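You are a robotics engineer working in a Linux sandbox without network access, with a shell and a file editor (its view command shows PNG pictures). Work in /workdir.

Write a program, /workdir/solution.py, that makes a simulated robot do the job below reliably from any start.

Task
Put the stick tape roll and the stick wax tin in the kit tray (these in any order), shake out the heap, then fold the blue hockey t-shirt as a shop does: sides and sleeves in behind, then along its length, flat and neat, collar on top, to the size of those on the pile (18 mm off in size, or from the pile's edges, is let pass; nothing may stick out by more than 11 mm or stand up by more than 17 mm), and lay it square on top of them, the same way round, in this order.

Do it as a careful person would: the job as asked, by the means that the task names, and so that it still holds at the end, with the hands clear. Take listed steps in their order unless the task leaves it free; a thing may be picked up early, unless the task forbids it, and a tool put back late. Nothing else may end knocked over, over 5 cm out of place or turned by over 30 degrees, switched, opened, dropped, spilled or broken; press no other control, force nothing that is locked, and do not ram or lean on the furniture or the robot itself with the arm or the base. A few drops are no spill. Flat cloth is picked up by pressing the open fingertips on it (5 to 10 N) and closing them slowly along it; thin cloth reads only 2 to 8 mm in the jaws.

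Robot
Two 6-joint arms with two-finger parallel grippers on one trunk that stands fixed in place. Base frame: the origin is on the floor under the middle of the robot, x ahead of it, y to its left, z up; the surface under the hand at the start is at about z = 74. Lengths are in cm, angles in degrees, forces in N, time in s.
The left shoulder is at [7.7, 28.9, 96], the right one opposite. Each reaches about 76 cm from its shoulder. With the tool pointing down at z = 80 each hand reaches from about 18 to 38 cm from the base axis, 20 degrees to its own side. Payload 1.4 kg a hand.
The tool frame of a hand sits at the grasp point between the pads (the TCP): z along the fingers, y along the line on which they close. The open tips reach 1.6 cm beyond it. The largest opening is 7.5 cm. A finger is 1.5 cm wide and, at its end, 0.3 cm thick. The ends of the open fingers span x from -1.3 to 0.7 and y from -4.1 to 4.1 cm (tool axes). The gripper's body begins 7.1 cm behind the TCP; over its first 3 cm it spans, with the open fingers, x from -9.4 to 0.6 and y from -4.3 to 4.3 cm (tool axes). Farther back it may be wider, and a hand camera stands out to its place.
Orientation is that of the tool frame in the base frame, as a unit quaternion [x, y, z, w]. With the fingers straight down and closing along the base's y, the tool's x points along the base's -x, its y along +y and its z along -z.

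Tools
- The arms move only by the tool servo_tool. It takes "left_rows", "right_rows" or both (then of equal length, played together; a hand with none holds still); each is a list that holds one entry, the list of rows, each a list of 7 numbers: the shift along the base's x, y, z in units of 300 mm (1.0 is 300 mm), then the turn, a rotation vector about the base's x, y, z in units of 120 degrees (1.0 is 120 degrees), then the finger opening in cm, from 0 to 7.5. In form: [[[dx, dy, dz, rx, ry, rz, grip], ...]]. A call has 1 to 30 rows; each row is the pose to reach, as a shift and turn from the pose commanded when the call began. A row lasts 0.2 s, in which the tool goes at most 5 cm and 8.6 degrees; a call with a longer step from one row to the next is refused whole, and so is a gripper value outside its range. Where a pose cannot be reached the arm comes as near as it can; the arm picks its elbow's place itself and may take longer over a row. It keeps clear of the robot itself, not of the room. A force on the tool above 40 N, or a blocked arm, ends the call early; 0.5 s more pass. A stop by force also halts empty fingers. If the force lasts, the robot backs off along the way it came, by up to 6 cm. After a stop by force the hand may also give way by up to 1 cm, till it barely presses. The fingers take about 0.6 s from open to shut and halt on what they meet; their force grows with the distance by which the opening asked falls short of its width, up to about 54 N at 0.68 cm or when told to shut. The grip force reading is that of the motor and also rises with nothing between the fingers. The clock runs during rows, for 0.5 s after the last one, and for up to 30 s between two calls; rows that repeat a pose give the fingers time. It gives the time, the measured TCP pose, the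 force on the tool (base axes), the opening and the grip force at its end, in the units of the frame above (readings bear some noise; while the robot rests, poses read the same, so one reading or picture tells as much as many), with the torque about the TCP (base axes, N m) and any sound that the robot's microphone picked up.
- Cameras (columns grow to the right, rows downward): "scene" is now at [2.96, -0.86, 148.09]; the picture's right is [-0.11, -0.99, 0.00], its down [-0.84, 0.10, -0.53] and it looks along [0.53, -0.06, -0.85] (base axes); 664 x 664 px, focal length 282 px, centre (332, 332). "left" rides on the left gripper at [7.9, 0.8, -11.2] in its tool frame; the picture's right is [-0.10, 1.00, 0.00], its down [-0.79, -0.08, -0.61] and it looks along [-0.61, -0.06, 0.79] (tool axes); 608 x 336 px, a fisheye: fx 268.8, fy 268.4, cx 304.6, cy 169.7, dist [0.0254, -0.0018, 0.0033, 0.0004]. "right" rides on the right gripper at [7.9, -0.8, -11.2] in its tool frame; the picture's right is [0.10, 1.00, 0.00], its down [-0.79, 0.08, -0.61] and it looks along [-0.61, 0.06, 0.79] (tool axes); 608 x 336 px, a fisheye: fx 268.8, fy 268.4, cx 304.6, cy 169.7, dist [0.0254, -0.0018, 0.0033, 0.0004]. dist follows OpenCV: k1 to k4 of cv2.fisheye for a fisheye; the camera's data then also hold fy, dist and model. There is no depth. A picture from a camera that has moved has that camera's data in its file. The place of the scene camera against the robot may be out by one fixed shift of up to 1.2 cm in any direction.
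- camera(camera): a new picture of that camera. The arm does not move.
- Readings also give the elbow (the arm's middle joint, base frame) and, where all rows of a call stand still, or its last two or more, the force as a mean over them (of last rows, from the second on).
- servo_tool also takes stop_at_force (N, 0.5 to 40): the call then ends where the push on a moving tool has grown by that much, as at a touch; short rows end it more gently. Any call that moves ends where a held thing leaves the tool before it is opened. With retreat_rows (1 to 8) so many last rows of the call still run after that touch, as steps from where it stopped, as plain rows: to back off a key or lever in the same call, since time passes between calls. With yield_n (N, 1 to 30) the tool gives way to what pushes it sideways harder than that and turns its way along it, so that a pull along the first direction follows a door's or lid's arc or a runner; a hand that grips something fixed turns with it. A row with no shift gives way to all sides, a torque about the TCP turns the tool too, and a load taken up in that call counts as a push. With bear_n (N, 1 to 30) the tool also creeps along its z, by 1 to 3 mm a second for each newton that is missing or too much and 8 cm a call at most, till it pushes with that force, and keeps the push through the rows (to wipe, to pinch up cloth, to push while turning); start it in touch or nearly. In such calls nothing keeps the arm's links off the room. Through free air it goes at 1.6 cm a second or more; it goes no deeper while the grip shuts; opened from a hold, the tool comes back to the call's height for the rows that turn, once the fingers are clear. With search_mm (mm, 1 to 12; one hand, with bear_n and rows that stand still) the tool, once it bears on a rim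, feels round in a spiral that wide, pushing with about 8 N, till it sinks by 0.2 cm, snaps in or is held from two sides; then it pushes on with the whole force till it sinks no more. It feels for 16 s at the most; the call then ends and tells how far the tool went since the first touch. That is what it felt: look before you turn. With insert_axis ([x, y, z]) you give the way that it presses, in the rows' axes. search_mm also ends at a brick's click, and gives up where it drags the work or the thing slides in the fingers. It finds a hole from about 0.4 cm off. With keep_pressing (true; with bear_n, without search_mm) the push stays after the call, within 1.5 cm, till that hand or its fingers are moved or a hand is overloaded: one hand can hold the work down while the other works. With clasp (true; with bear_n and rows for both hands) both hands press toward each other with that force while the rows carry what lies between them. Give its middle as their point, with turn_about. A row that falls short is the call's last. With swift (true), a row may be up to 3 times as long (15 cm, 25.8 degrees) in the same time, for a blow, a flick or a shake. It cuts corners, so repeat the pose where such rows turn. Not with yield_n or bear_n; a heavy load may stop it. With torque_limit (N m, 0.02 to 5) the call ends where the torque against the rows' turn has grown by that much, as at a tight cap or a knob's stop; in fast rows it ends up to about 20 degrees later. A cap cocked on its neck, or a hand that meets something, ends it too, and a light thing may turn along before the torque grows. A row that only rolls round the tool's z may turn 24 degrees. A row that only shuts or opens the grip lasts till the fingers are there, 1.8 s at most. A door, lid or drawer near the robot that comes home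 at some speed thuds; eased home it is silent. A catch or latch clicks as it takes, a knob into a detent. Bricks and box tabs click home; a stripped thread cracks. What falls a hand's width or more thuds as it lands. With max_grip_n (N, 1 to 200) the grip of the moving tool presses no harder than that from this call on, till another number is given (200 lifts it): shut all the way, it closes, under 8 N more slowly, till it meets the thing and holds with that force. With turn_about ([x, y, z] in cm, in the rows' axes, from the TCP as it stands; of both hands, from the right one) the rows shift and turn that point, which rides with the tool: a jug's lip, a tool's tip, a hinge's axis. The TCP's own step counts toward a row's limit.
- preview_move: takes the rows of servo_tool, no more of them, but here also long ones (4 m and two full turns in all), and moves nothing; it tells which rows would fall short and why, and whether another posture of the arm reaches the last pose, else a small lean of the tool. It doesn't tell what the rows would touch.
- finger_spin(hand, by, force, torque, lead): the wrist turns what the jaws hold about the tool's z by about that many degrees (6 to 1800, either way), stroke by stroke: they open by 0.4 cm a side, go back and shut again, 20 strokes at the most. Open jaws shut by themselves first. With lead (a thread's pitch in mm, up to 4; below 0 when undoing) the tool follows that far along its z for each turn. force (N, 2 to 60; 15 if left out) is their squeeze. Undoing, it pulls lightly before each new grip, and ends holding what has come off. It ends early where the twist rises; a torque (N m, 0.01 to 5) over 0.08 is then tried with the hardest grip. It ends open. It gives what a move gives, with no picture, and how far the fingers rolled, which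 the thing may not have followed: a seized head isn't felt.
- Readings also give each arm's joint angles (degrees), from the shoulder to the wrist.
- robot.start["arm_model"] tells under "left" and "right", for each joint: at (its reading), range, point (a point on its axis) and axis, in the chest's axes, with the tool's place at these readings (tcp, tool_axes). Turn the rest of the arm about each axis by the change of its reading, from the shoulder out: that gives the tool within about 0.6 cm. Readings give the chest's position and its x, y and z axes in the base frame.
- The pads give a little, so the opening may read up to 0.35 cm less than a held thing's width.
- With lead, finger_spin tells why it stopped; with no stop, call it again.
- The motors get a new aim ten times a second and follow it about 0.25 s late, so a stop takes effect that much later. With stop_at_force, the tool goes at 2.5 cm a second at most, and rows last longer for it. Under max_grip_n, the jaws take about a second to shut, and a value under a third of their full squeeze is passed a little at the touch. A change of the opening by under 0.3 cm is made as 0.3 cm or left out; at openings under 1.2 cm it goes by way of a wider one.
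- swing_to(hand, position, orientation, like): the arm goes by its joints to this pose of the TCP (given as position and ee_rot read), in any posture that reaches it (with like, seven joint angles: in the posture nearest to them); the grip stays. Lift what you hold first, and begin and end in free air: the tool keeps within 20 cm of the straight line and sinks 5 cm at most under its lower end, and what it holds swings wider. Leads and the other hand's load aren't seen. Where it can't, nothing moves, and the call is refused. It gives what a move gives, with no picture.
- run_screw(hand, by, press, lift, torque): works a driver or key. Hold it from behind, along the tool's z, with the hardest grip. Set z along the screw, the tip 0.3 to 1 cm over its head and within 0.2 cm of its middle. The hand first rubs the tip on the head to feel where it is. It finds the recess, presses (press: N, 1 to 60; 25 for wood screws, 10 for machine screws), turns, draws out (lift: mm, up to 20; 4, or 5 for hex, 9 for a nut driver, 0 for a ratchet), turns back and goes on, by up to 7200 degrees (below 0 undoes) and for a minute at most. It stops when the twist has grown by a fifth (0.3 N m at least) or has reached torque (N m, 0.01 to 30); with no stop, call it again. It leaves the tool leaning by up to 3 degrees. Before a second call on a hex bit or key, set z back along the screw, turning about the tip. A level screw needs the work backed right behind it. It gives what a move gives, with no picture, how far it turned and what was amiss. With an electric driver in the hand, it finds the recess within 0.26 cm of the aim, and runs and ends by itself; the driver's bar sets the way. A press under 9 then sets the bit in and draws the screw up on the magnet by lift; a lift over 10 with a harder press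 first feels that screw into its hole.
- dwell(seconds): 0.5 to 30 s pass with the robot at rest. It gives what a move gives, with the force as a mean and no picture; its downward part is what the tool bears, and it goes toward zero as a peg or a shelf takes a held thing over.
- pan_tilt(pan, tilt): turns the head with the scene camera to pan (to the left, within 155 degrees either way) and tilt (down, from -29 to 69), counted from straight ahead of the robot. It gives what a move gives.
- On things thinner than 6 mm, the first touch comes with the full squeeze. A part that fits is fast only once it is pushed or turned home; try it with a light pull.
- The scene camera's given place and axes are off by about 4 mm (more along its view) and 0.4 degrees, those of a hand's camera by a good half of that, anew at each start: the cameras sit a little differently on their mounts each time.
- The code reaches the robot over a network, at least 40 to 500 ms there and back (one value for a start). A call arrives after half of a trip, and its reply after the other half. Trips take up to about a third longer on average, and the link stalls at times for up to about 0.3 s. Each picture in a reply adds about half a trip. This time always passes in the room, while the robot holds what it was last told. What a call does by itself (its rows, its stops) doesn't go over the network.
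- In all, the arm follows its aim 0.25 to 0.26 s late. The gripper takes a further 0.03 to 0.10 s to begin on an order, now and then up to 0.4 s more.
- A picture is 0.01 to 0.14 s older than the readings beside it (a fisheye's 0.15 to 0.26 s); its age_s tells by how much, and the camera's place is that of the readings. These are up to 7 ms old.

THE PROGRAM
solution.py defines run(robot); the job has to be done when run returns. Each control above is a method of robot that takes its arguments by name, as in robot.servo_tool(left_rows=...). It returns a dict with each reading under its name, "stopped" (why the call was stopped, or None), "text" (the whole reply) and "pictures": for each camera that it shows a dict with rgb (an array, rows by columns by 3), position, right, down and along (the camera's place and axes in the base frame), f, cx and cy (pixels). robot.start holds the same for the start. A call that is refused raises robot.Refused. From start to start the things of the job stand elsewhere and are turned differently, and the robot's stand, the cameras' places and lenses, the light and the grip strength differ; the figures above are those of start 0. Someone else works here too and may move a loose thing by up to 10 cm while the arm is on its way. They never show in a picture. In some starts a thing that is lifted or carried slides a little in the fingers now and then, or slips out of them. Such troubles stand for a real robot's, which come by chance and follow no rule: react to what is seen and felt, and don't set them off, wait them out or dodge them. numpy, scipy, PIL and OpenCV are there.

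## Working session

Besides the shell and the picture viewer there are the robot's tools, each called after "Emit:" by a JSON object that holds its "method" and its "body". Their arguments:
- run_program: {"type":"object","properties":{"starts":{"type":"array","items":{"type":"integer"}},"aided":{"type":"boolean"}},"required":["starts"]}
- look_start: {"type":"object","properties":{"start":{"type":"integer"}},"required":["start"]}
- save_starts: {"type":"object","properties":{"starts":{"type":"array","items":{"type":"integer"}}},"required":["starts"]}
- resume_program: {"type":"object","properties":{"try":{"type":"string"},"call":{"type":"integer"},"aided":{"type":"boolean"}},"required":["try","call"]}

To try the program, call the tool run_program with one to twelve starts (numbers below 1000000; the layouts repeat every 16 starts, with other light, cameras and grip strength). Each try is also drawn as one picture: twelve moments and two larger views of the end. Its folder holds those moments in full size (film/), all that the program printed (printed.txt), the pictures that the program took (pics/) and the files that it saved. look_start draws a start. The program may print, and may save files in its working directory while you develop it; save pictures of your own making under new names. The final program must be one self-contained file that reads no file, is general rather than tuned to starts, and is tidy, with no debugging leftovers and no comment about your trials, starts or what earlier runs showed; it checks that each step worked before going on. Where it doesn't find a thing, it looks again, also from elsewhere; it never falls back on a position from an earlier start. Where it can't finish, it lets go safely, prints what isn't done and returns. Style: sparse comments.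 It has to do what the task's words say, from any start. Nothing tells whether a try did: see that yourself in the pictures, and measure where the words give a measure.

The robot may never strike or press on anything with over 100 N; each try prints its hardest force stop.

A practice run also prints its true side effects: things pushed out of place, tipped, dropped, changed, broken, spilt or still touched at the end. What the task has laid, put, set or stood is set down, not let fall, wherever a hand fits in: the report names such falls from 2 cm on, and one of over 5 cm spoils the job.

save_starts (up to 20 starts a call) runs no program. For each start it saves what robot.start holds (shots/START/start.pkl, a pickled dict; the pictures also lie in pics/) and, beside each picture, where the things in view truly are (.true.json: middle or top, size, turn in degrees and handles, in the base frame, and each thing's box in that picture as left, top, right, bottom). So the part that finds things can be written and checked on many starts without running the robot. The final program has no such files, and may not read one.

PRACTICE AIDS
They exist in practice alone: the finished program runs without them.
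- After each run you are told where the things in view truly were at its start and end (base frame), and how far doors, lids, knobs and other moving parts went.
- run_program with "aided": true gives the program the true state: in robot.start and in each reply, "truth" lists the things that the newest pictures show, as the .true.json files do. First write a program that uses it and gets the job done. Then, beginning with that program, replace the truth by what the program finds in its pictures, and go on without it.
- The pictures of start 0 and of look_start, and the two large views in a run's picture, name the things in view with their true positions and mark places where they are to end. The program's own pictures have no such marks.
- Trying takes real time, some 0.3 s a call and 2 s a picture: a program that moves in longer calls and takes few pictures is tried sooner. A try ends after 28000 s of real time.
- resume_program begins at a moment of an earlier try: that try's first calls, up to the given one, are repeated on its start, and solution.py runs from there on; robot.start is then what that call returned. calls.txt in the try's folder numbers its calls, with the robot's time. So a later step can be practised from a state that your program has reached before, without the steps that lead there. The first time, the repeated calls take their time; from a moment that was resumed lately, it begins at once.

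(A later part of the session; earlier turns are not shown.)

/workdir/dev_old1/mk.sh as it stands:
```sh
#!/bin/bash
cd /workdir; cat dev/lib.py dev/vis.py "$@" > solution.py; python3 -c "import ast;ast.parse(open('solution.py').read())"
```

```bash
cd /workdir; wc -l dev/*.py; cat dev/mk.sh; cat dev/lib.py
```

```text
    24 dev/all.py
    84 dev/common.py
    25 dev/dbg.py
    32 dev/e1.py
     6 dev/e2.py
    30 dev/e3.py
    46 dev/e4.py
   212 dev/e5.py
   243 dev/e6.py
    23 dev/e7.py
    21 dev/e8.py
    30 dev/fitcol.py
    31 dev/fitcol2.py
    17 dev/fitcol3.py
    25 dev/fitcol4.py
    37 dev/fitcol5.py
    16 dev/fitcol6.py
   231 dev/fold.py
   382 dev/lib.py
     2 dev/matplotlib_free.py
   134 dev/mock.py
   144 dev/moves.py
    42 dev/probe.py
    36 dev/probe_old.py
    19 dev/show.py
    13 dev/t_things.py
     6 dev/t_vis.py
   152 dev/things.py
    82 dev/tow.py
    18 dev/util.py
   326 dev/vis.py
  2489 total
#!/bin/bash
cd /workdir/dev; cat lib.py vis.py things.py moves.py fold.py tow.py dbg.py "$@" > ../solution.py; python3 -c "import ast;ast.parse(open('../solution.py').read())"
"""Stows the tape roll and the wax tin, opens out and folds the t-shirt, and lays it on the pile."""
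import math
import numpy as np
import cv2
from scipy.optimize import least_squares
from scipy.spatial.transform import Rotation as Rot

SIDE = {'left': 1, 'right': -1}
OTHER = {'left': 'right', 'right': 'left'}
TABLE = 74.0
TIP = 1.6
UP = np.array([0.0, 0.0, 1.0])


class Trouble(Exception):
    """A step did not go as planned; the caller looks again."""


# ---------------------------------------------------------------- geometry

def norm(v):
    return np.linalg.norm(v, axis=-1)


def unit(v):
    v = np.asarray(v, float)
    return v / max(norm(v), 1e-9)


def rot(axis, deg):
    return Rot.from_rotvec(unit(axis) * math.radians(deg)).as_matrix()


def heading(v):
    return math.degrees(math.atan2(v[1], v[0]))


def dirv(deg):
    return np.stack([np.cos(np.radians(deg)), np.sin(np.radians(deg))], -1)


def wrap(a, period=360.0):
    return (a + period / 2) % period - period / 2


def xyz(p, z):
    p = np.asarray(p, float)
    return np.concatenate([p[..., :2], np.broadcast_to(np.asarray(z, float), p.shape[:-1])[..., None]], -1)


def through(points, step=4.0, n=None):
    """Evenly spaced points along a polyline, without its first."""
    points = np.array(points, float)
    s = np.r_[0, np.cumsum(norm(np.diff(points, axis=0)))]
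    n = n or max(1, math.ceil(s[-1] / step))
    return np.stack([np.interp(np.arange(1, n + 1) / n * s[-1], s, c) for c in points.T], 1)


def climb(score, start, spread, levels=5):
    q, step = np.array(start, float), np.array(spread, float)
    best = score(q)
    for _ in range(levels):
        for _ in range(12):
            before = best
            for move in np.concatenate([np.diag(step), -np.diag(step)]):
                value = score(q + move)
                if value > best:
                    q, best = q + move, value
            if best == before:
                break
        step /= 2
    return q, best


class Frame:
    """Axes on the table: a runs along the heading yaw, b to the left of it."""

    def __init__(self, origin, yaw):
        self.o, self.yaw, self.u, self.v = np.array(origin, float)[:2], yaw, dirv(yaw), dirv(yaw + 90)

    def __call__(self, a, b, height=None):
        p = self.o + np.multiply.outer(a, self.u) + np.multiply.outer(b, self.v)
        return p if height is None else xyz(p, TABLE + height)

    def local(self, p):
        d = np.asarray(p)[..., :2] - self.o
        return np.stack([d @ self.u, d @ self.v], -1)


# ---------------------------------------------------------------- the arms' build

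LIMITS = np.array([[-110, 110], [-88, 118], [2, 162], [-88, 88], [2, 178], [-118, 118]], float)
CAMERA = np.array([7.9, 0.0, -11.2])
GIRTH = np.array([6.0, 5.8, 4.6, 4.3, 4.5, 7.3, 4.0, 2.5, 2.0, 2.0, 9.2])


def base_of(hand):
    return np.array([6.0, 30.0 * SIDE[hand]])


def radial(hand, p):
    return heading(np.asarray(p)[:2] - base_of(hand))


def stretch_to(hand, p):
    return norm(np.asarray(p)[..., :2] - base_of(hand))


def tool(yaw, pitch=0.0):
    """Fingers down, facing yaw and closing across it; pitch leans the tips forward."""
    return rot(UP, yaw) @ rot([0, 1, 0], -pitch) @ np.diag([-1.0, 1.0, -1.0])


def yaw_of(R):
    """The heading that the tool would face if it were stood upright."""
    upright = rot(np.cross(R[:, 2], -UP), math.degrees(math.acos(np.clip(-R[2, 2], -1, 1)))) @ R
    return heading(-upright[:2, 0])


def ik(hand, p, R):
    """Joint angles, and by how much the arm could stretch farther."""
    wrist = np.asarray(p, float) - 4.4 * R[:, 0] - 16.7 * R[:, 2]
    turn = radial(hand, wrist)
    u, n = xyz(dirv(turn), 0), xyz(dirv(turn + 90), 0)
    side = float(np.clip(R[:, 2] @ n, -1, 1))
    d = unit(R[:, 2] - side * n)
    pitch = (math.degrees(math.atan2(d @ u, d[2])) + 60) % 360 - 60
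    fore = wrist - 7.35 * d - xyz(base_of(hand), 96)
    r, h = fore @ u - 2.0, fore[2]
    bend = math.acos(np.clip((r * r + h * h - 26.4 ** 2 - 25.22 ** 2) / (2 * 26.4 * 25.22), -1, 1))
    shoulder = math.degrees(math.atan2(r, h) - math.atan2(25.22 * math.sin(bend), 26.4 + 25.22 * math.cos(bend)))
    elbow = math.degrees(bend) + 13.76
    x0 = np.cross(n, d)
    roll = math.degrees(math.atan2(np.cross(x0, R[:, 0]) @ R[:, 2], x0 @ R[:, 0]))
    q = np.array([turn, shoulder, elbow, pitch - shoulder - elbow, 90 + math.degrees(math.asin(side)), roll])
    return q, 51.62 - math.hypot(r, h)


def chain(hand, q):
    """Shoulder, elbow, the two wrist joints, the TCP and the tool's axes."""
    u, n = xyz(dirv(q[0]), 0), xyz(dirv(q[0] + 90), 0)
    upper, fore, d = (math.sin(a) * u + math.cos(a) * UP for a in np.radians([q[1], q[1] + q[2] - 13.76, q[1:4].sum()]))
    joints = np.cumsum([xyz(base_of(hand), 96) + 2 * u, 26.4 * upper, 25.22 * fore, 7.35 * d], 0)
    z = math.sin(math.radians(q[4])) * d - math.cos(math.radians(q[4])) * n
    x = rot(z, q[5]) @ np.cross(n, d)
    return joints, joints[3] + 16.7 * z + 4.4 * x, np.stack([x, np.cross(z, x), z], 1)


def skeleton(hand, p, R):
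    """Centres of the balls, of radius GIRTH, that stand for the arm."""
    q = ik(hand, p, R)[0]
    shoulder, elbow, wrist, roll = chain(hand, q)[0]
    bracket = wrist - 24.5 * rot(xyz(dirv(q[0] + 90), 0), q[1] + q[2]) @ UP
    gripper = p + np.array([[-4.4, 0, -10], [-2.2, 0, -4.5], [0, 0, 0], CAMERA]) @ R.T
    return np.array([shoulder, elbow, (bracket + wrist) / 2, (bracket + 3 * wrist) / 4, wrist, roll, *gripper, bracket])


def gap_between(left, right):
    a, b = skeleton('left', *left[:2]), skeleton('right', *right[:2])
    return float((norm(a[:, None] - b) - GIRTH[:, None] - GIRTH).min())


def margin(hand, p, R):
    """Room left to the joints' ends and to the trunk, in degrees (a centimetre counts as four)."""
    q, slack = ik(hand, p, R)
    wrist, camera = np.abs(p + np.array([[-4.4, 0, -16.7], CAMERA]) @ R.T)
    trunk = min(norm(np.maximum(wrist - [16.5, 41, 99], 0)) - 7.5, norm(np.maximum(camera - [9, 36, 100], 0)) - 2.5)
    return min(4 * slack, 4 * trunk, float(np.minimum(q - LIMITS[:, 0], LIMITS[:, 1] - q).min()))


def tip_pose(hand, tip, R, need=4.0):
    """The tool with its fingertips at tip, leaned for reach or off the trunk by as little as it takes."""
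    axis, best = xyz(dirv(radial(hand, tip) - 90), 0), (-1e9, None)
    for off_trunk in range(0, 41, 5) if tip[0] < 34 else (0,):
        for lean in range(0, 80, 2) if stretch_to(hand, tip) > 33 else sorted(range(-40, 70, 2), key=abs):
            R2 = rot([0, 1, 0], off_trunk) @ rot(axis, lean) @ R
            pose = (tip - TIP * R2[:, 2], R2)
            room = margin(hand, *pose)
            if room >= need:
                return pose
            best = max(best, (room, pose), key=lambda b: b[0])
    return best[1]


def facing_within(hand, p, yaw):
    return tool(radial(hand, p) + np.clip(wrap(yaw - radial(hand, p)), -105, 105))


def leaned(hand, p, R, need=3.0):
    return tip_pose(hand, p + TIP * R[:, 2], R, need)[1]


def turn_between(Ra, Rb):
    return Rot.from_matrix(Rb @ Ra.T).as_rotvec()


def blend(a, b, t):
    return (a[0] + (b[0] - a[0]) * t, Rot.from_rotvec(turn_between(a[1], b[1]) * t).as_matrix() @ a[1],
            a[2] + (b[2] - a[2]) * t)


def steps_needed(a, b, step=4.8, turn=8.3):
    return max(1, math.ceil(norm(b[0] - a[0]) / step), math.ceil(np.degrees(norm(turn_between(a[1], b[1]))) / turn))


def giving_way(hand, p, R, angle):
    """The pose leaned about the fingertips, with the wrist toward the hand's own side."""
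    return tip_pose(hand, p + TIP * R[:, 2], rot([1, 0, 0], -SIDE[hand] * angle) @ R, 1.0) if angle > 0 else (p, R)


def kept_apart(rows):
    """Leans both tools wherever the arms would meet."""
    def leaning(i, angle):
        return {h: (*giving_way(h, *rows[h][i][:2], angle), rows[h][i][2]) for h in SIDE}

    n = len(rows['left'])
    need = np.array([next((a for a in range(0, 36, 4) if gap_between(**leaning(i, a)) > 2.2), 36) for i in range(n)])
    need = (need - 5 * np.abs(np.arange(n)[:, None] - np.arange(n))).max(1)
    fixed = [leaning(i, need[i]) for i in range(n)]
    return {h: [f[h] for f in fixed] for h in SIDE}


# ---------------------------------------------------------------- moving

class Arms:
    """Keeps the commanded poses. A row is (TCP, tool axes, opening) in the base frame."""

    def __init__(self, robot):
        self.robot, self.last = robot, robot.start
        self.cmd = {h: self.pose(h) for h in SIDE}
        self.grip = {h: min(7.5, round(self.width(h), 1)) for h in SIDE}
        self.unsure = {h: True for h in SIDE}
        self.offset = {h: np.zeros(2) for h in SIDE}
        self.floor = {h: 0.3 for h in SIDE}
        self.white = {}
        self.edge, self.tray, self.pile = BOX[0], None, None

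    def pose(self, hand):
        return np.array(self.last[hand + '_position'], float), Rot.from_quat(self.last[hand + '_ee_rot']).as_matrix()

    def pos(self, hand):
        return self.pose(hand)[0]

    def width(self, hand):
        return self.last[hand + '_width']

    def now(self, hand):
        return (*self.cmd[hand], self.grip[hand])

    def tip(self, hand):
        return self.cmd[hand][0] + TIP * self.cmd[hand][1][:, 2]

    def felt_tip(self, hand):
        p, R = self.pose(hand)
        return p + TIP * R[:, 2]

    def play(self, rows, **options):
        """Plays rows (hand -> list) and tells whether they ran to their end."""
        n = max(len(r) for r in rows.values())
        rows = {h: [self.now(h)] + r + r[-1:] * (n - len(r)) for h, r in rows.items()}
        k = 3 if options.get('swift') else 1
        fine = {h: [] for h in rows}
        for i in range(n):
            m = max(steps_needed(r[i], r[i + 1], 4.8 * k, 8.3 * k) for r in rows.values())
            for h, r in rows.items():
                fine[h] += [blend(r[i], r[i + 1], (j + 1) / m) for j in range(m)]
        total = len(fine[h])
        for i in range(0, total, 30):
            args = {h + '_rows': [[[*((p - self.cmd[h][0]) / 30).tolist(),
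                                    *(np.degrees(turn_between(self.cmd[h][1], R)) / 120).tolist(),
                                    float(np.clip(g, 0, 7.5))] for p, R, g in r[i:i + 30]]] for h, r in fine.items()}
            self.last = self.robot.servo_tool(**args, **options)
            cut = bool(self.last['stopped']) or any('out of reach' in key for key in self.last)
            if cut: log('   !', self.last['stopped'], [(k, self.last[k]) for k in self.last if 'out of reach' in k])  # DEV
            for h, r in fine.items():
                p, R, self.grip[h] = r[i:i + 30][-1]
                self.cmd[h] = (np.array(p, float), R)
                if cut:
                    self.cmd[h], self.unsure[h] = self.pose(h), True
                elif 'bear_n' in options:
                    self.cmd[h], self.unsure[h] = (self.pos(h), R), True
                elif self.unsure[h] and i + 30 >= total and p[2] > TABLE + 6:
                    self.cmd[h], self.unsure[h] = self.pose(h), False
            if cut:
                return False
        return True

    def line(self, hand, p=None, R=None, grip=None, n=1, step=4.5, start=None):
        a = start or self.now(hand)
        b = (a[0] if p is None else np.asarray(p, float), a[1] if R is None else R, a[2] if grip is None else grip)
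        n = max(n, steps_needed(a, b, step))
        return [(*blend(a, b, (i + 1) / n)[:2], b[2]) for i in range(n)]

    def move(self, hand, p=None, R=None, grip=None, n=1, **options):
        return self.play({hand: self.line(hand, p, R, grip, n)}, **options)

    def swing(self, hand, start, p, R, grip):
        """Rows that go round the arm's base, by way of its joint angles."""
        qa, qb = ik(hand, *start[:2])[0], ik(hand, p, R)[0]
        ea, eb = start[0] - chain(hand, qa)[1], p - chain(hand, qb)[1]
        way = []
        for t in np.arange(1, 60) / 60:
            _, at, axes = chain(hand, qa + (qb - qa) * t)
            at = at + ea * (1 - t) + eb * t
            way.append((xyz(at, max(at[2], min(start[0][2], p[2]))), axes, grip))
        way.append((p, R, grip))
        rows = [start]
        for a, b in zip(way, way[1:]):
            if steps_needed(rows[-1], b) > 1:
                rows.append(a)
        return [(at, leaned(hand, at, axes, 1.0), grip) for at, axes, _ in rows[1:]] + way[-1:]

    def route(self, hand, p, R, grip=None, clear=TABLE + 11):
        """Up, across at a safe height, and down to the pose."""
        rows = [self.now(hand)]
        p0, R0, grip0 = rows[0]
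        if p0[2] < clear - 1:
            rows += self.line(hand, xyz(p0, clear), leaned(hand, xyz(p0, clear), R0))
        over = xyz(p, max(p[2], clear))
        rows += self.swing(hand, rows[-1], over, leaned(hand, over, R) if p[2] < clear else R, grip0 if grip is None else grip)
        if p[2] < clear:
            rows += self.line(hand, p, R, start=rows[-1], step=3.5)
        return rows[1:]

    def together(self, ways):
        """Plays the hands' rows, holding one back for as long as it takes to keep the arms apart."""
        def delayed(rows):
            late = {h: [self.now(h)] * max(rows * SIDE[h], 0) + ways[h] for h in SIDE}
            n = max(map(len, late.values()))
            return {h: way + way[-1:] * (n - len(way)) for h, way in late.items()}

        def worth(rows):
            return min(3.0, *map(gap_between, *delayed(rows).values())) - 0.01 * abs(rows)

        return self.play(delayed(max(range(-20, 21, 4), key=worth)) if len(ways) == 2 else ways)

    def travel(self, goals, clear=TABLE + 11):
        if not self.together({h: self.route(h, *goal, clear=clear) for h, goal in goals.items()}):
            raise Trouble('an arm did not get there')

    def aside(self, hand, angle=50):
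        return xyz(base_of(hand) + 29 * dirv(angle * SIDE[hand]), 94), tool(angle * SIDE[hand])

    def park(self, *hands, angle=50):
        away = [h for h in hands or SIDE if norm(self.cmd[h][0] - self.aside(h, angle)[0]) > 3]
        if away:
            self.together({h: self.route(h, *self.aside(h, angle)) for h in away})

    def trace(self, hand, tips, R=None):
        """Rows that take the fingertips through tips while the tool turns evenly to R."""
        R0 = self.cmd[hand][1]
        R = tool(yaw_of(R0)) if R is None else R
        here, there = radial(hand, self.cmd[hand][0]), radial(hand, tips[-1])
        yaws = [here + wrap(yaw_of(R0) - here), there + wrap(yaw_of(R) - there)]
        leans = [turn_between(tool(yaw), axes) for yaw, axes in zip(yaws, (R0, R))]
        rows = []
        for t, tip in zip(np.arange(1, len(tips) + 1) / len(tips), tips):
            lean = Rot.from_rotvec(leans[0] * (1 - t) + leans[1] * t).as_matrix()
            rows.append((*tip_pose(hand, np.asarray(tip, float), lean @ tool(yaws[0] * (1 - t) + yaws[1] * t)), self.grip[hand]))
        return rows

    def glide(self, paths, step=3.5, **options):
        """paths: hand -> (way points of the fingertips, tool axes at the end or None for upright)."""
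        ways = {h: [self.tip(h), *points] for h, (points, _) in paths.items()}
        n = max(len(through(way, step)) for way in ways.values())
        rows = {h: self.trace(h, through(ways[h], n=n), R) for h, (_, R) in paths.items()}
        return self.play(kept_apart(rows) if len(rows) == 2 else rows, **options)

    def picture(self, camera):
        reply = self.robot.camera(camera=camera)
        self.truth = reply.get('truth')  # DEV
        return reply['pictures'][camera]

    def scene(self):
        view = View(self.picture('scene'), arms={h: self.pose(h) for h in SIDE}, white=self.white.get('scene'))
        self.white['scene'] = view.white
        return view

    def close_up(self, hand):
        view = View(self.picture(hand), fingers=(*self.pose(hand), self.width(hand)), white=self.white.get(hand))
        self.white[hand] = view.white
        return view
```

```bash
cd /workdir; cat dev/moves.py dev/tow.py dev/e8.py dev/dbg.py
```

```text
# ---------------------------------------------------------------- handling cloth

HOVER = 2.8
OPENING = 2.6
PITCHES = (0, 6, -6, 12, -12, 18, -18, 24, 29, 33, 37, 40, 43)


def can_stand(A, hand, p, R, spare=0.0):
    """Whether the fingertips can come down at p, and spare cm farther out."""
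    at = xyz(p + A.offset[hand], TABLE) - TIP * R[:, 2]
    camera = at + R @ CAMERA
    if A.tray and camera[2] < TABLE + 7 and distance_to_box(A.tray, TRAY, camera) < 3.5:
        return False
    return all(margin(hand, at + d, R) >= 2.5 for d in (xyz(spare * dirv(radial(hand, at)), 0), HOVER * UP))


def stance(A, hand, points, yaw, slack=40):
    """Cost and tool axes for the fingertips to stand level at the points, closing across the line of yaw or nearly."""
    points, found = np.reshape(points, (-1, 2)), [(math.inf, None)]
    for off in range(-slack, slack + 1, 10):
        for facing in (yaw + off, yaw + off + 180):
            turned = abs(wrap(facing - radial(hand, points.mean(0))))
            for pitch, spare in ((pitch, spare) for spare in (2.0, 0.7) for pitch in PITCHES if turned < 112):
                R = tool(facing, pitch)
                if all(can_stand(A, hand, p, R, spare) for p in points):
                    gap = min(gap_between(**{hand: (xyz(p + A.offset[hand], TABLE) - TIP * R[:, 2], R), OTHER[hand]: A.cmd[OTHER[hand]]})
                              for p in points)
                    cost = abs(off) * min(1, 45 / slack) ** 2 + 0.8 * abs(pitch) + 0.1 * turned - 15 * spare + 20 * max(3 - gap, 0)
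                    found.append((cost, R))
                    break
    return min(found, key=lambda f: f[0])


def pitch_of(R):
    return math.degrees(math.asin(R[:2, 2] @ dirv(yaw_of(R))))


def sight(A, hand, p, R, mask, height):
    """Learns how far from the scene camera's places the hand finds the cloth. A low view tells little about distance."""
    shift, misfit = shift_of_outline(A.close_up(hand), mask, p, A.offset[hand], height + A.floor[hand])
    log('  outline', hand, 'at', p, 'was', A.offset[hand], 'now', shift, 'misfit', misfit, 'pitch', pitch_of(R), 'yaw', yaw_of(R))  # DEV
    if misfit > 0.9 or norm(shift) > 6:
        raise Trouble('the t-shirt is not where it was')
    facing = dirv(yaw_of(R))
    A.offset[hand] = shift + facing * (facing @ (A.offset[hand] - shift)) * np.clip((pitch_of(R) - 10) / 45, 0, 0.65)


def touch(A, hand, p, R, opening, mask=None, thick=0.3, force=6):
    """Sets the open fingertips on the cloth; with a mask, the hand's camera corrects the place first."""
    if R is None:
        raise Trouble('the cloth is out of reach')
    over = xyz(p + A.offset[hand], TABLE + thick + HOVER) - TIP * R[:, 2]
    if norm(over - A.cmd[hand][0]) < 6:
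        A.move(hand, over, R, opening, n=2)
    else:
        A.travel({hand: (over, R, opening)}, clear=TABLE + 10)
    if mask is not None:
        sight(A, hand, p, R, mask, thick)
    steeper = (tool(yaw_of(R), pitch) for pitch in np.arange(pitch_of(R), 47, 2))
    R = next((R2 for R2 in steeper if can_stand(A, hand, p, R2, 1.2)), R)
    aim = xyz(p + A.offset[hand] - 1.8 * R[:2, 2], TABLE + A.floor[hand] + 0.6)
    low = A.tip(hand) + aim - A.felt_tip(hand) - TIP * R[:, 2]
    before = A.last[hand + '_ft_force'][2]
    A.play({hand: [(low + lift * UP, R, opening) for lift in (1.2 + thick, 0.6, 0)]})
    for _ in range(3):
        A.play({hand: [A.now(hand)] * 4}, bear_n=force)
        if A.last[hand + '_ft_force'][2] - before > 0.4 * force:
            break
    A.floor[hand] = float(np.clip(A.felt_tip(hand)[2] - TABLE - 0.2, -0.3, 1.2))
    state(A, hand, 'touch'); log('    off aim', (A.felt_tip(hand) - aim))  # DEV


def holds(A, hand):
    return A.grip[hand] == 0 and 0.03 < A.width(hand) < 2.5


def pinch(A, hand, p, yaw, inward, mask, opening=OPENING, slack=40, thick=0.3):
    """Pinches the cloth at p, farther inward and wider after a miss. Returns the point that the inner finger took."""
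    usual = A.offset[hand]
    for miss in range(3):
        R = stance(A, hand, p, yaw, slack)[1]
        touch(A, hand, p, R, opening, mask, thick, 6 + miss)
        at, R = A.cmd[hand]
        openings = [*np.arange(opening - 0.6, 1.25, -0.6), 0, 0]
        A.play({hand: [(at + 0.02 * (-1) ** i * UP, R, g) for i, g in enumerate(openings)]}, bear_n=6 + miss)
        if A.width(hand) > 1.2:
            A.move(hand, grip=0, n=3)
        state(A, hand, 'closed')  # DEV
        if holds(A, hand):
            A.offset[hand] = (A.offset[hand] + usual) / 2
            return p + R[:2, 1] * np.sign(R[:2, 1] @ inward) * opening / 2
        A.move(hand, grip=opening)
        p, opening = p + 0.6 * unit(inward), opening + 0.6
    raise Trouble('the cloth does not come up in the fingers')


def make_way(A, hand, shift=(0, 0)):
    """Raises what the hand holds a little and leans the wrist out of the other arm's way."""
    p, R = A.cmd[hand]
    A.move(hand, *giving_way(hand, p + xyz(shift, 2.0), tool(yaw_of(R)), 28), n=3)


def check_hold(A, hands):
    if not all(holds(A, h) for h in hands):
        raise Trouble('the cloth has slipped from the fingers')


def carry(A, paths, step=3.5):
    if not A.glide(paths, step):
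        if max(norm(A.felt_tip(h) - points[-1]) for h, (points, _) in paths.items()) > 2.5:
            raise Trouble('the move with the cloth was cut short')
    check_hold(A, paths)


def nudge(A, shifts, step=1.5):
    carry(A, {h: ([A.tip(h) + shift], A.cmd[h][1]) for h, shift in shifts.items()}, step)


def to_height(A, hand, height):
    return UP * (TABLE + A.floor[hand] + height - A.felt_tip(hand)[2])


def let_go(A, onward, opening=2.5):
    """Opens, strokes on along the given shifts to uncurl the cloth's end, and lifts."""
    rows = {}
    for h, shift in onward.items():
        tip, R = A.tip(h), A.cmd[h][1]
        way = [tip + xyz(shift, 0) * k + UP * z for k, z in ((0.5, 0.1), (1, 0.4), (1.2, 3), (1.2, 7))]
        rows[h] = [(*A.cmd[h], opening)] + [(*tip_pose(h, p, R, 1.0), opening) for p in way]
    A.play(kept_apart(rows) if len(rows) == 2 else rows)


def slide(A, start, end):
    """Presses on the folded cloth at start and draws it over the table to end."""
    options = {h: stance(A, h, through([start, start, end], n=3).tolist() + [start], heading(end - start), 30) for h in SIDE}
    hand = min(options, key=lambda h: options[h][0])
    touch(A, hand, start, options[hand][1], 7.0, force=4)
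    at, R = A.cmd[hand]
    A.play({hand: [(at + xyz(shift, 0), R, 7.0) for shift in through([(0, 0), end - start + 1.5 * unit(end - start)], 1.8)]}, bear_n=4)
    state(A, hand, 'slid'); log('    wanted', end + A.offset[hand])  # DEV
    A.play({hand: [(*tip_pose(hand, A.tip(hand) + z * UP, R, 1.0), 7.0) for z in (2, 6)]})
    A.park()


# ---------------------------------------------------------------- onto the pile

def towing_path(A, start, goal, trail):
    """The hand's places and headings that take the point trailing it from start to goal, each (point, heading)."""
    t = np.linspace(0, 1, 41)
    distance = norm(goal[0] - start[0])

    def roll(q):
        headings = np.interp(t, np.linspace(0, 1, 9), [start[1], *q[1:], goal[1]])
        steps = dirv((headings[1:] + headings[:-1]) / 2) * q[0] / 40
        points = start[0] + np.r_[[[0, 0]], np.cumsum(steps, 0)]
        return points + trail * dirv(headings), headings, points

    def residuals(q):
        hand, headings, points = roll(q)
        late = 1 + 2 * np.clip(1.5 - (1 - t[1:]) * distance / 16, 0, 1)
        return np.r_[6 * (points[-1] - goal[0]), 2 * beyond(stretch_to('right', hand), 70), 0.15 * (q[0] - distance),
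                     0.06 * late * np.diff(headings), beyond(min(A.edge + 8, start[0][0]), points[:, 0])]

    bearing = goal[1] + wrap(heading(goal[0] - start[0]) - goal[1])
    guess = np.interp(np.arange(1, 8), (0, 3, 5, 8), (start[1], bearing, bearing, goal[1]))
    return roll(least_squares(residuals, [distance, *guess], bounds=([0] + [-720] * 7, 720)).x)


def tow(A, yaw):
    A.park('right', angle=85)
    view = A.scene()
    pile, mask = find_pile(view) or A.pile, view.cloth(1.2)
    F, length, sides = oblong(GRID[mask], yaw)
    size = (length, float(np.median(np.diff(sides))))
    facts(A, 'packet'); log('PACKET', F.o, F.yaw, size, 'print', print_area(view, mask, 2.0), 'pile', pile.o, pile.yaw, '\n', sides.T)  # DEV
    held = np.array([1.5 - length / 2, np.median(sides[:3, 0]) + 1.5])
    reach, slant = norm(held), heading(held)
    trail = reach + 77 / reach
    corner = F(length / 2 + held[0], held[1])
    pinch(A, 'right', corner, F.yaw + slant, -dirv(F.yaw + slant), mask, OPT.get('tow', 5.0), 20, 1.2)
    F = Frame(F(length / 2, 0), F.yaw)
    twist = wrap(yaw_of(A.cmd['right'][1]) - F.yaw - slant)

    def trailing(P):
        return P.o - (trail - reach) * dirv(P.yaw + slant), P.yaw + slant

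    def ground(points):
        drape = PILE_TOP * np.clip(1.15 - distance_to_box(pile, PILE, points) / 8, 0, 1)
        return np.maximum(drape, A.felt_tip('right')[2] - TABLE - 1.2 - 0.4 * norm(points - F(*held)))

    for stop in OPT.get('stops', (32, 15, 7, 0)):
        hand, headings, points = towing_path(A, trailing(F), trailing(pile), trail)
        left = np.linspace(1, 0, len(points)) * norm(np.diff(points, axis=0)).sum()
        n = max(int((left >= stop).sum()), 2)
        hand += A.tip('right')[:2] - hand[0]
        hand = base_of('right') + (hand - base_of('right')) * np.minimum(1, 71 / stretch_to('right', hand))[:, None]
        lift = np.clip(np.maximum((14 - distance_to_box(pile, PILE, hand)) / 9, (stretch_to('right', hand) - 56) / 10), 0, 1)
        z = TABLE + A.floor['right'] + 1.8 + lift * np.interp(left, (3, 14), (PILE_TOP, OPT.get('lift', 5.5)))
        way = through(np.c_[hand, z, headings / 20][:n], 3.0)
        rows = [(*tip_pose('right', p[:3], facing_within('right', p, 20 * p[3] + twist), 3), 0) for p in way]
        A.play({'right': rows})
        check_hold(A, ['right'])
        guess = Frame(points[n - 1] + (trail - reach) * dirv(headings[n - 1]), headings[n - 1] - slant)
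        F = guess
        F, cover = fit_packet(A.scene(), guess, size, ground)
        if cover < 0.6 or abs(F.yaw - guess.yaw) > 35:
            F = guess
        facts(A, 'tow'); state(A, 'right', 'tow'); log('TOW', stop, 'guess', pile.local(guess.o), guess.yaw - pile.yaw, 'seen', pile.local(F.o), F.yaw - pile.yaw, 'cover', cover)  # DEV
    for _ in range(2):
        along, across = Frame(F.o, F.yaw + slant).local(pile.o)
        share = (trail - reach) / trail
        swing = (across * share + math.radians(pile.yaw - F.yaw) * trail * 0.35) / (share ** 2 + 0.35)
        shift = Frame((0, 0), F.yaw + slant)(max(along, -0.7), swing)
        if norm(shift) < 0.5 or cover < 0.6:
            break
        nudge(A, {'right': xyz(shift * min(1, 4 / norm(shift)), 0)})
        F, cover = fit_packet(A.scene(), F, size, ground)
        log('TRIM', shift, 'seen', pile.local(F.o), F.yaw - pile.yaw, 'cover', cover)  # DEV
    A.close_up('right')  # DEV
    let_go(A, {'right': (0, 0)}, 3.5)
    A.park(angle=85)
    F, cover = fit_packet(A.scene(), F, size, ground=lambda points: np.full(len(points), PILE_TOP))
    facts(A, 'end'); log('END', pile.local(F.o), F.yaw - pile.yaw, cover)  # DEV
    A.travel({'right': (*tip_pose('right', pile(-2, 0, 22), tool(radial('right', pile.o), -15)), 7.5)}); A.close_up('right'); A.park(angle=85)  # DEV


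OPT = {2: dict(face=85, brush=2.5, lift=5.5),
       11: dict(face=60, brush=2.5, lift=5.5),
       1: dict(face=85, brush=1.5, lift=7),
       12: dict(face=85, brush=2.5, lift=5.5, corner=3.6, inset=1.9)}.get(START % 16, {})


def run(robot):
    A = Arms(robot)
    try:
        A.park(angle=85)
        robot.pan_tilt(pan=HEAD[0], tilt=HEAD[1])
        view = A.scene()
        A.edge, A.pile = find_edge(view), find_pile(view)
        log('edge', A.edge, OPT)
        log('left out', stow_both(A))
        tow(A, fold_length(A, fold_sides(A)))
    except Exception:
        log(traceback.format_exc())
        facts(A, 'fail', True)


import os, time, traceback
LOG = open('log.txt', 'a') if __name__ != 'lib' else None
T0 = time.time()
START = int(os.getcwd().split('start')[-1].split('_')[0]) if 'start' in os.getcwd() else 0


def log(*a):
    with np.printoptions(precision=1, suppress=True, linewidth=200):
        print(*[round(x, 2) if isinstance(x, float) else x for x in a], file=LOG, flush=True)


def state(A, hand, tag=''):
    r = A.last
    log(f"{tag:8s} t={r['clock']:.1f} real={time.time() - T0:.0f}", hand, 'tip', A.felt_tip(hand), 'cmd', A.tip(hand), 'F', r[hand + '_ft_force'], 'w', r[hand + '_width'], 'gf', r[hand + '_grasp_force'], r['stopped'] or '')


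def facts(A, tag='', shoot=False):
    if shoot:
        A.picture('scene')
    sh = [t for t in getattr(A, 'truth', None) or [] if 'blue' in t['name']]
    if sh:
        pts = np.array(sh[0]['own_corners'] + [sh[0]['neck']])
        log('  PTS', tag, f"t={A.last['clock']:.0f}", ' '.join('%s(%.1f,%.1f,%.1f)' % (n, *p) for n, p in zip('hR hL sL sR nk'.split(), pts)), 'top', sh[0]['top_z'])
```

```bash
cd /workdir; cat dev/fold.py
```

```text
# ---------------------------------------------------------------- folding

HALF = {'left': 9.7, 'right': 10.4}
HELD = {'left': (1.6, 15.4), 'right': (33.8, 21.9)}
SHOULDER = 47.4


def beyond(value, limit):
    return np.maximum(value - limit, 0)


def strain(hand, points, height=0.0):
    """How awkward it is for the fingertips to be at the points."""
    points = np.reshape(points, (-1, 2))
    far = stretch_to(hand, points)
    over = beyond(far, 58 + min(height, 9))
    return float((over + 0.5 * over ** 2 + 3 * beyond(21 + 0.4 * np.clip(far - 44, 0, 16), points[:, 0])).sum())


def crowding(box, size, points, room):
    return 0.0 if box is None else 6 * float(beyond(room, distance_to_box(box, size, points).min()))


def side_cost(A, G, s):
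    """For taking up the side s of the t-shirt at G: the left hand has the hem corner, the right the cuff."""
    hem, cuff = G(1.5, s * 16.7), G(33.2, s * 23.1)
    return (strain('left', hem) + strain('right', cuff, 1.5) + 6 * beyond(A.edge + 1.5, min(hem[0], cuff[0]))
            + crowding(A.tray, TRAY, np.array([hem, cuff]), 5) + crowding(A.pile, PILE, np.array([hem, cuff]), 5))


def turned_in_cost(A, G, s):
    return sum(strain(h, G(a, s * (2 * HALF[h] - b - 1.5)), 3) for h, (a, b) in HELD.items())


def shoulder_pull(A, G):
    """How far the strip at G has to slide toward its hem for both hands to reach its shoulders, and at what cost."""
    def cost(pull):
        hem = G(-pull, np.array([-10, 10]))[:, 0]
        return (sum(strain(h, G(SHOULDER - 1 - pull, s * 9.5), -1) for h, s in SIDE.items())
                + beyond(A.edge - 13, hem.mean()) ** 1.5 + 0.15 * pull)

    pull = min(range(0, 45, 2), key=cost)
    return pull, cost(pull)


def strip_cost(A, G):
    pull, awkward = shoulder_pull(A, G)
    rim = np.concatenate([G(np.arange(-pull, 52, 3.0), b) for b in (-10.4, 10.4)])
    return awkward + crowding(A.tray, TRAY, rim, 2.5) + crowding(A.pile, PILE, rim, 2.5)


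def best_frame(cost, starts):
    def score(q):
        return -cost(Frame(q, q[2]))

    q, value = max((climb(score, q, (2, 3, 4), 3) for q in sorted(starts, key=score)[-3:]), key=lambda f: f[1])
    return Frame(q, q[2]), -value


def place_for_folding(A, F):
    """Where to draw the open t-shirt by its left side, so that all the folds are within reach."""
    def cost(G):
        return (strain('right', G(33.8, 19.5), 9) + turned_in_cost(A, G, 1) + side_cost(A, G, -1) + turned_in_cost(A, G, -1)
                + strip_cost(A, G) + 6 * beyond(A.edge + 0.5, G(0, 10)[0]) + 0.1 * norm(G.o - F.o) + 0.1 * abs(G.yaw - F.yaw))

    return best_frame(cost, [(A.edge + x, y, yaw) for x in (2, 5, 8) for y in range(-16, 5, 4) for yaw in (-16, -8, 0)])


def make_room(A, F, mask):
    """Draws the open t-shirt to the right if its left cuff is out of reach."""
    def cost(G):
        return side_cost(A, G, 1) + 0.4 * norm(G.o - F.o) + crowding(A.pile, PILE, G(*SHIRT.T), 1.5)

    G = min((Frame(F(-back, -right), F.yaw) for right in range(14) for back in range(right // 3 + 1)), key=cost)
    log('room', G.o - F.o, cost(F), cost(G))  # DEV
    if cost(F) - cost(G) < 6:
        return False
    way = unit(F.local(G.o))
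    pinch(A, 'right', F(25.3 - 16.7 * way[0] / way[1], -16.7), F.yaw, F.v, mask)
    carry(A, {'right': ([A.tip('right') + xyz((G.o - F.o) * k, 1.2) for k in (0.2, 1)], A.cmd['right'][1])}, 1.5)
    let_go(A, {'right': -2 * F.v})
    return True


def take_side(A, F, mask, s):
    """Returns the points of the t-shirt that the hands hold, as (a, distance from the middle line)."""
    cuff = Frame(F(32.6, s * 24.23), F.yaw + s * 28)
    held = {'left': pinch(A, 'left', F(1.5, s * 16.7), F.yaw + s * 20, F.u - 2 * s * F.v, mask)}
    make_way(A, 'left', -s * F.v)
    held['right'] = pinch(A, 'right', cuff(0, -s * 1.3), cuff.yaw, -s * cuff.v, mask)
    return {h: F.local(p) * [1, s] for h, p in held.items()}


def turn_in(A, G, s, held, start, aim):
    """Folds the held side over, the hands' cameras telling how wide the flap is. start: hand -> way points so far."""
    paths = {}
    for (h, (a, b)), crest, slant in zip(held.items(), (5.0, 8.5), (OPT.get('slant', 15), 28)):
        end = G(a + 0.4, s * (2 * aim[h] - b + 2.7), 2.6 + A.floor[h]) + xyz(A.offset[h], 0)
        first = start[h][-1]
        arch = [xyz(first + (end - first) * t, max(TABLE + A.floor[h] + crest * k, first[2] * (t < 0.6)))
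                for t, k in ((0.1, 0.5), (0.28, 0.9), (0.5, 1), (0.78, 0.72))]
        paths[h] = ([*arch, end], facing_within(h, end, G.yaw - s * slant))
    carry(A, paths, 3.0)
    facts(A, 'held', True)  # DEV
    for look in range(2):
        shifts = {}
        for h, (a, b) in held.items():
            view, tip, z = A.close_up(h), A.felt_tip(h)[:2], 0.6 + A.floor[h]
            flap = middling(cloth_ends(view, tip + np.arange(-5, 4.1)[:, None] * G.u, s * G.v, z, 17))
            wide = 0.75 * (look == 0) if flap is None else b - 1.5 - flap - aim[h]
            if h == 'left':
                hem = middling(cloth_ends(view, tip - s * np.arange(2.5, 6)[:, None] * G.v, -G.u, z - 0.3, 8))
                along = 0.0 if hem is None else np.clip(a + 0.4 - hem, -3, 3)
            log('  flap', h, 'held', a, b, 'flap', flap, 'wide', wide, 'hem', hem)  # DEV
            shifts[h] = xyz(along * G.u - s * G.v * np.clip(1.8 * wide, -3, 6), 0) + to_height(A, h, 2.0)
        if look and max(map(norm, shifts.values())) < 1.0:
            break
        nudge(A, shifts)
    let_go(A, {h: -OPT.get('brush', 2.5) * s * G.v for h in SIDE})
    for h in SIDE: A.close_up(h)  # DEV
    A.park()


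def fold_side(A, F, mask, s, aim, G=None):
    """Turns in the side s, after drawing the t-shirt by it from F to G."""
    held = take_side(A, F, mask, s)
    if G is not None:
        ends = {h: G(a, s * (b - 0.3 * z), z) + xyz(A.offset[h], 0) for (h, (a, b)), z in zip(held.items(), (4.0, 7.0))}
        carry(A, {h: ([xyz(0.8 * A.tip(h) + 0.2 * end, end[2]), end], tool(G.yaw)) for h, end in ends.items()}, 2.0)
        facts(A, 'drawn', True)  # DEV
    turn_in(A, G or F, s, held, {h: [A.tip(h)] for h in SIDE}, aim)


def look_at_shirt(A, folded=0, near=None):
    A.park()
    view = A.scene()
    mask = view.cloth(0.4)
    F, misfit = fit_shirt(mask, folded, near)
    facts(A, 'shirt'); log('FIT', folded, F.o, F.yaw, misfit)  # DEV
    return view, mask, F


def second_aim(view, F, s):
    """Half widths for the second fold that make up for the first, which is on the side s."""
    aim = {}
    for h, stations in zip(SIDE, (np.arange(1.5, 12), np.arange(28.0, 44))):
        first = middling(cloth_ends(view, F(stations, 0 * stations), s * F.v, 0.8, 22))
        aim[h] = HALF[h] + (0 if first is None else np.clip(HALF[h] - first, -1.2, 1.2))
    log('   first', cloth_ends(view, F(np.arange(1.5, 48, 3), np.zeros(16)), s * F.v, 0.8, 22), aim)  # DEV
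    return aim


def fold_sides(A):
    view, mask, F = look_at_shirt(A)
    if make_room(A, F, mask):
        view, mask, F = look_at_shirt(A)
    G, cost = place_for_folding(A, F)
    log('place', G.o, G.yaw, cost, shoulder_pull(A, G))  # DEV
    fold_side(A, F, mask, 1, HALF, G)
    view, mask, F = look_at_shirt(A, 1, G.yaw)
    fold_side(A, F, mask, -1, second_aim(view, F, 1))
    return F


def look_at_strip(A, yaw):
    mask = A.scene().cloth(0.9)
    points = GRID[mask]
    if points[:, 0].min() < A.edge + 1 and abs(yaw) < 60:
        F = Frame(points.mean(0), yaw)
        points = points[F.local(points)[:, 0] > F.local(points[points[:, 0] < A.edge + 1])[:, 0].max() + 1]
    F, length, sides = oblong(points, yaw)
    facts(A, 'strip'); log('STRIP', F.o, F.yaw, length, '\n', sides.T, np.diff(sides).T)  # DEV
    return mask, Frame(F(length - 48.6, 0), F.yaw)


def fold_length(A, F):
    for _ in range(3):
        mask, F = look_at_strip(A, F.yaw)
        pull = shoulder_pull(A, F)[0]
        log('pull', pull)  # DEV
        if pull < 3:
            break
        a = next(a for a in range(6, 60) if F(a - pull, 0)[0] > max(A.edge + 2.5, 24))
        slide(A, F(a, 0), F(a - pull, 0))
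    points = GRID[mask]
    for h, s in SIDE.items():
        out = dirv(F.yaw + s * 58)
        pinch(A, h, points[np.argsort(points @ out)[-6:]].mean(0) - OPT.get('inset', 1.6) * out, F.yaw - s * 32, -out, mask, OPT.get('corner', 3.0), 20, 0.9)
    held = {h: F.local(A.felt_tip(h) - xyz(A.offset[h], 0)) for h in SIDE}
    span = (held['left'][1] - held['right'][1]) / 2 - 0.2
    mid = (held['left'][1] + held['right'][1]) / 2

    def cost(draw):
        return (sum(strain(h, F(draw + 30.5, mid + s * span), 9) + strain(h, F(draw - 0.5, mid + s * span), -8) for h, s in SIDE.items())
                + 3 * beyond(A.edge + 3, F(draw, 0)[0]) + 0.05 * draw)

    draw = min(range(2, 36), key=cost)

    def over(G, way):
        return {h: ([G(a, s * span, z + A.floor[h]) + xyz(A.offset[h], 0) for a, z in way],
                    facing_within(h, G(way[-1][0], s * span), G.yaw - s * OPT.get('face', 85))) for h, s in SIDE.items()}

    H = Frame(F(draw, mid), F.yaw)
    carry(A, over(H, [(held['left'][0] - draw, 5), (30.5, 15), (30.5, 24)]), 2.5)
    points = GRID[A.scene().cloth()]
    a = H.local(points)[:, 0]
    seen, _, sides = oblong(points[a < a.min() + 16], F.yaw)
    facts(A, 'ahead'); log('HEM', 'draw', draw, H.o, seen.o, seen.yaw, 'span', span, '\n', sides.T)  # DEV
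    if abs(seen.yaw - F.yaw) < 12 and norm(seen.o - H.o) < 8:
        H = Frame(seen.o, (seen.yaw + F.yaw) / 2)
    turns = np.radians(np.arange(88, 166, 13))
    carry(A, over(H, np.c_[23.6 + 19.8 * np.cos(turns), 1.5 + 19.3 * np.sin(turns)]))
    facts(A, 'over', True)  # DEV
    for look in range(2):
        to_hem, to_side = {}, []
        for h, s in SIDE.items():
            view, tip, z = A.close_up(h), A.felt_tip(h)[:2], 0.6 + A.floor[h]
            hem = middling(cloth_ends(view, tip - s * np.arange(0.0, 4)[:, None] * H.v, -H.u, z, 12))
            to_hem[h] = H.local(tip - A.offset[h])[0] if hem is None else hem
            to_side.append(middling(cloth_ends(view, tip - (to_hem[h] - np.arange(0.7, 3, 0.5))[:, None] * H.u, s * H.v, z, 6)))
            log('  sights', h, hem, to_side[-1], H.local(tip - A.offset[h]))  # DEV
        sideways = 0.0 if None in to_side else np.clip((to_side[0] - to_side[1]) / 2, -2.5, 2.5)
        if look: break  # DEV
        nudge(A, {h: xyz(H.u * (2.2 - to_hem[h]) + H.v * sideways, 0) + to_height(A, h, 2.6) for h in SIDE})
    facts(A, 'down', True)  # DEV
    let_go(A, {h: -OPT.get('brush', 2.5) * H.u for h in SIDE})
    for h in SIDE: A.close_up(h)  # DEV
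    A.park()
    return H.yaw + 180
```

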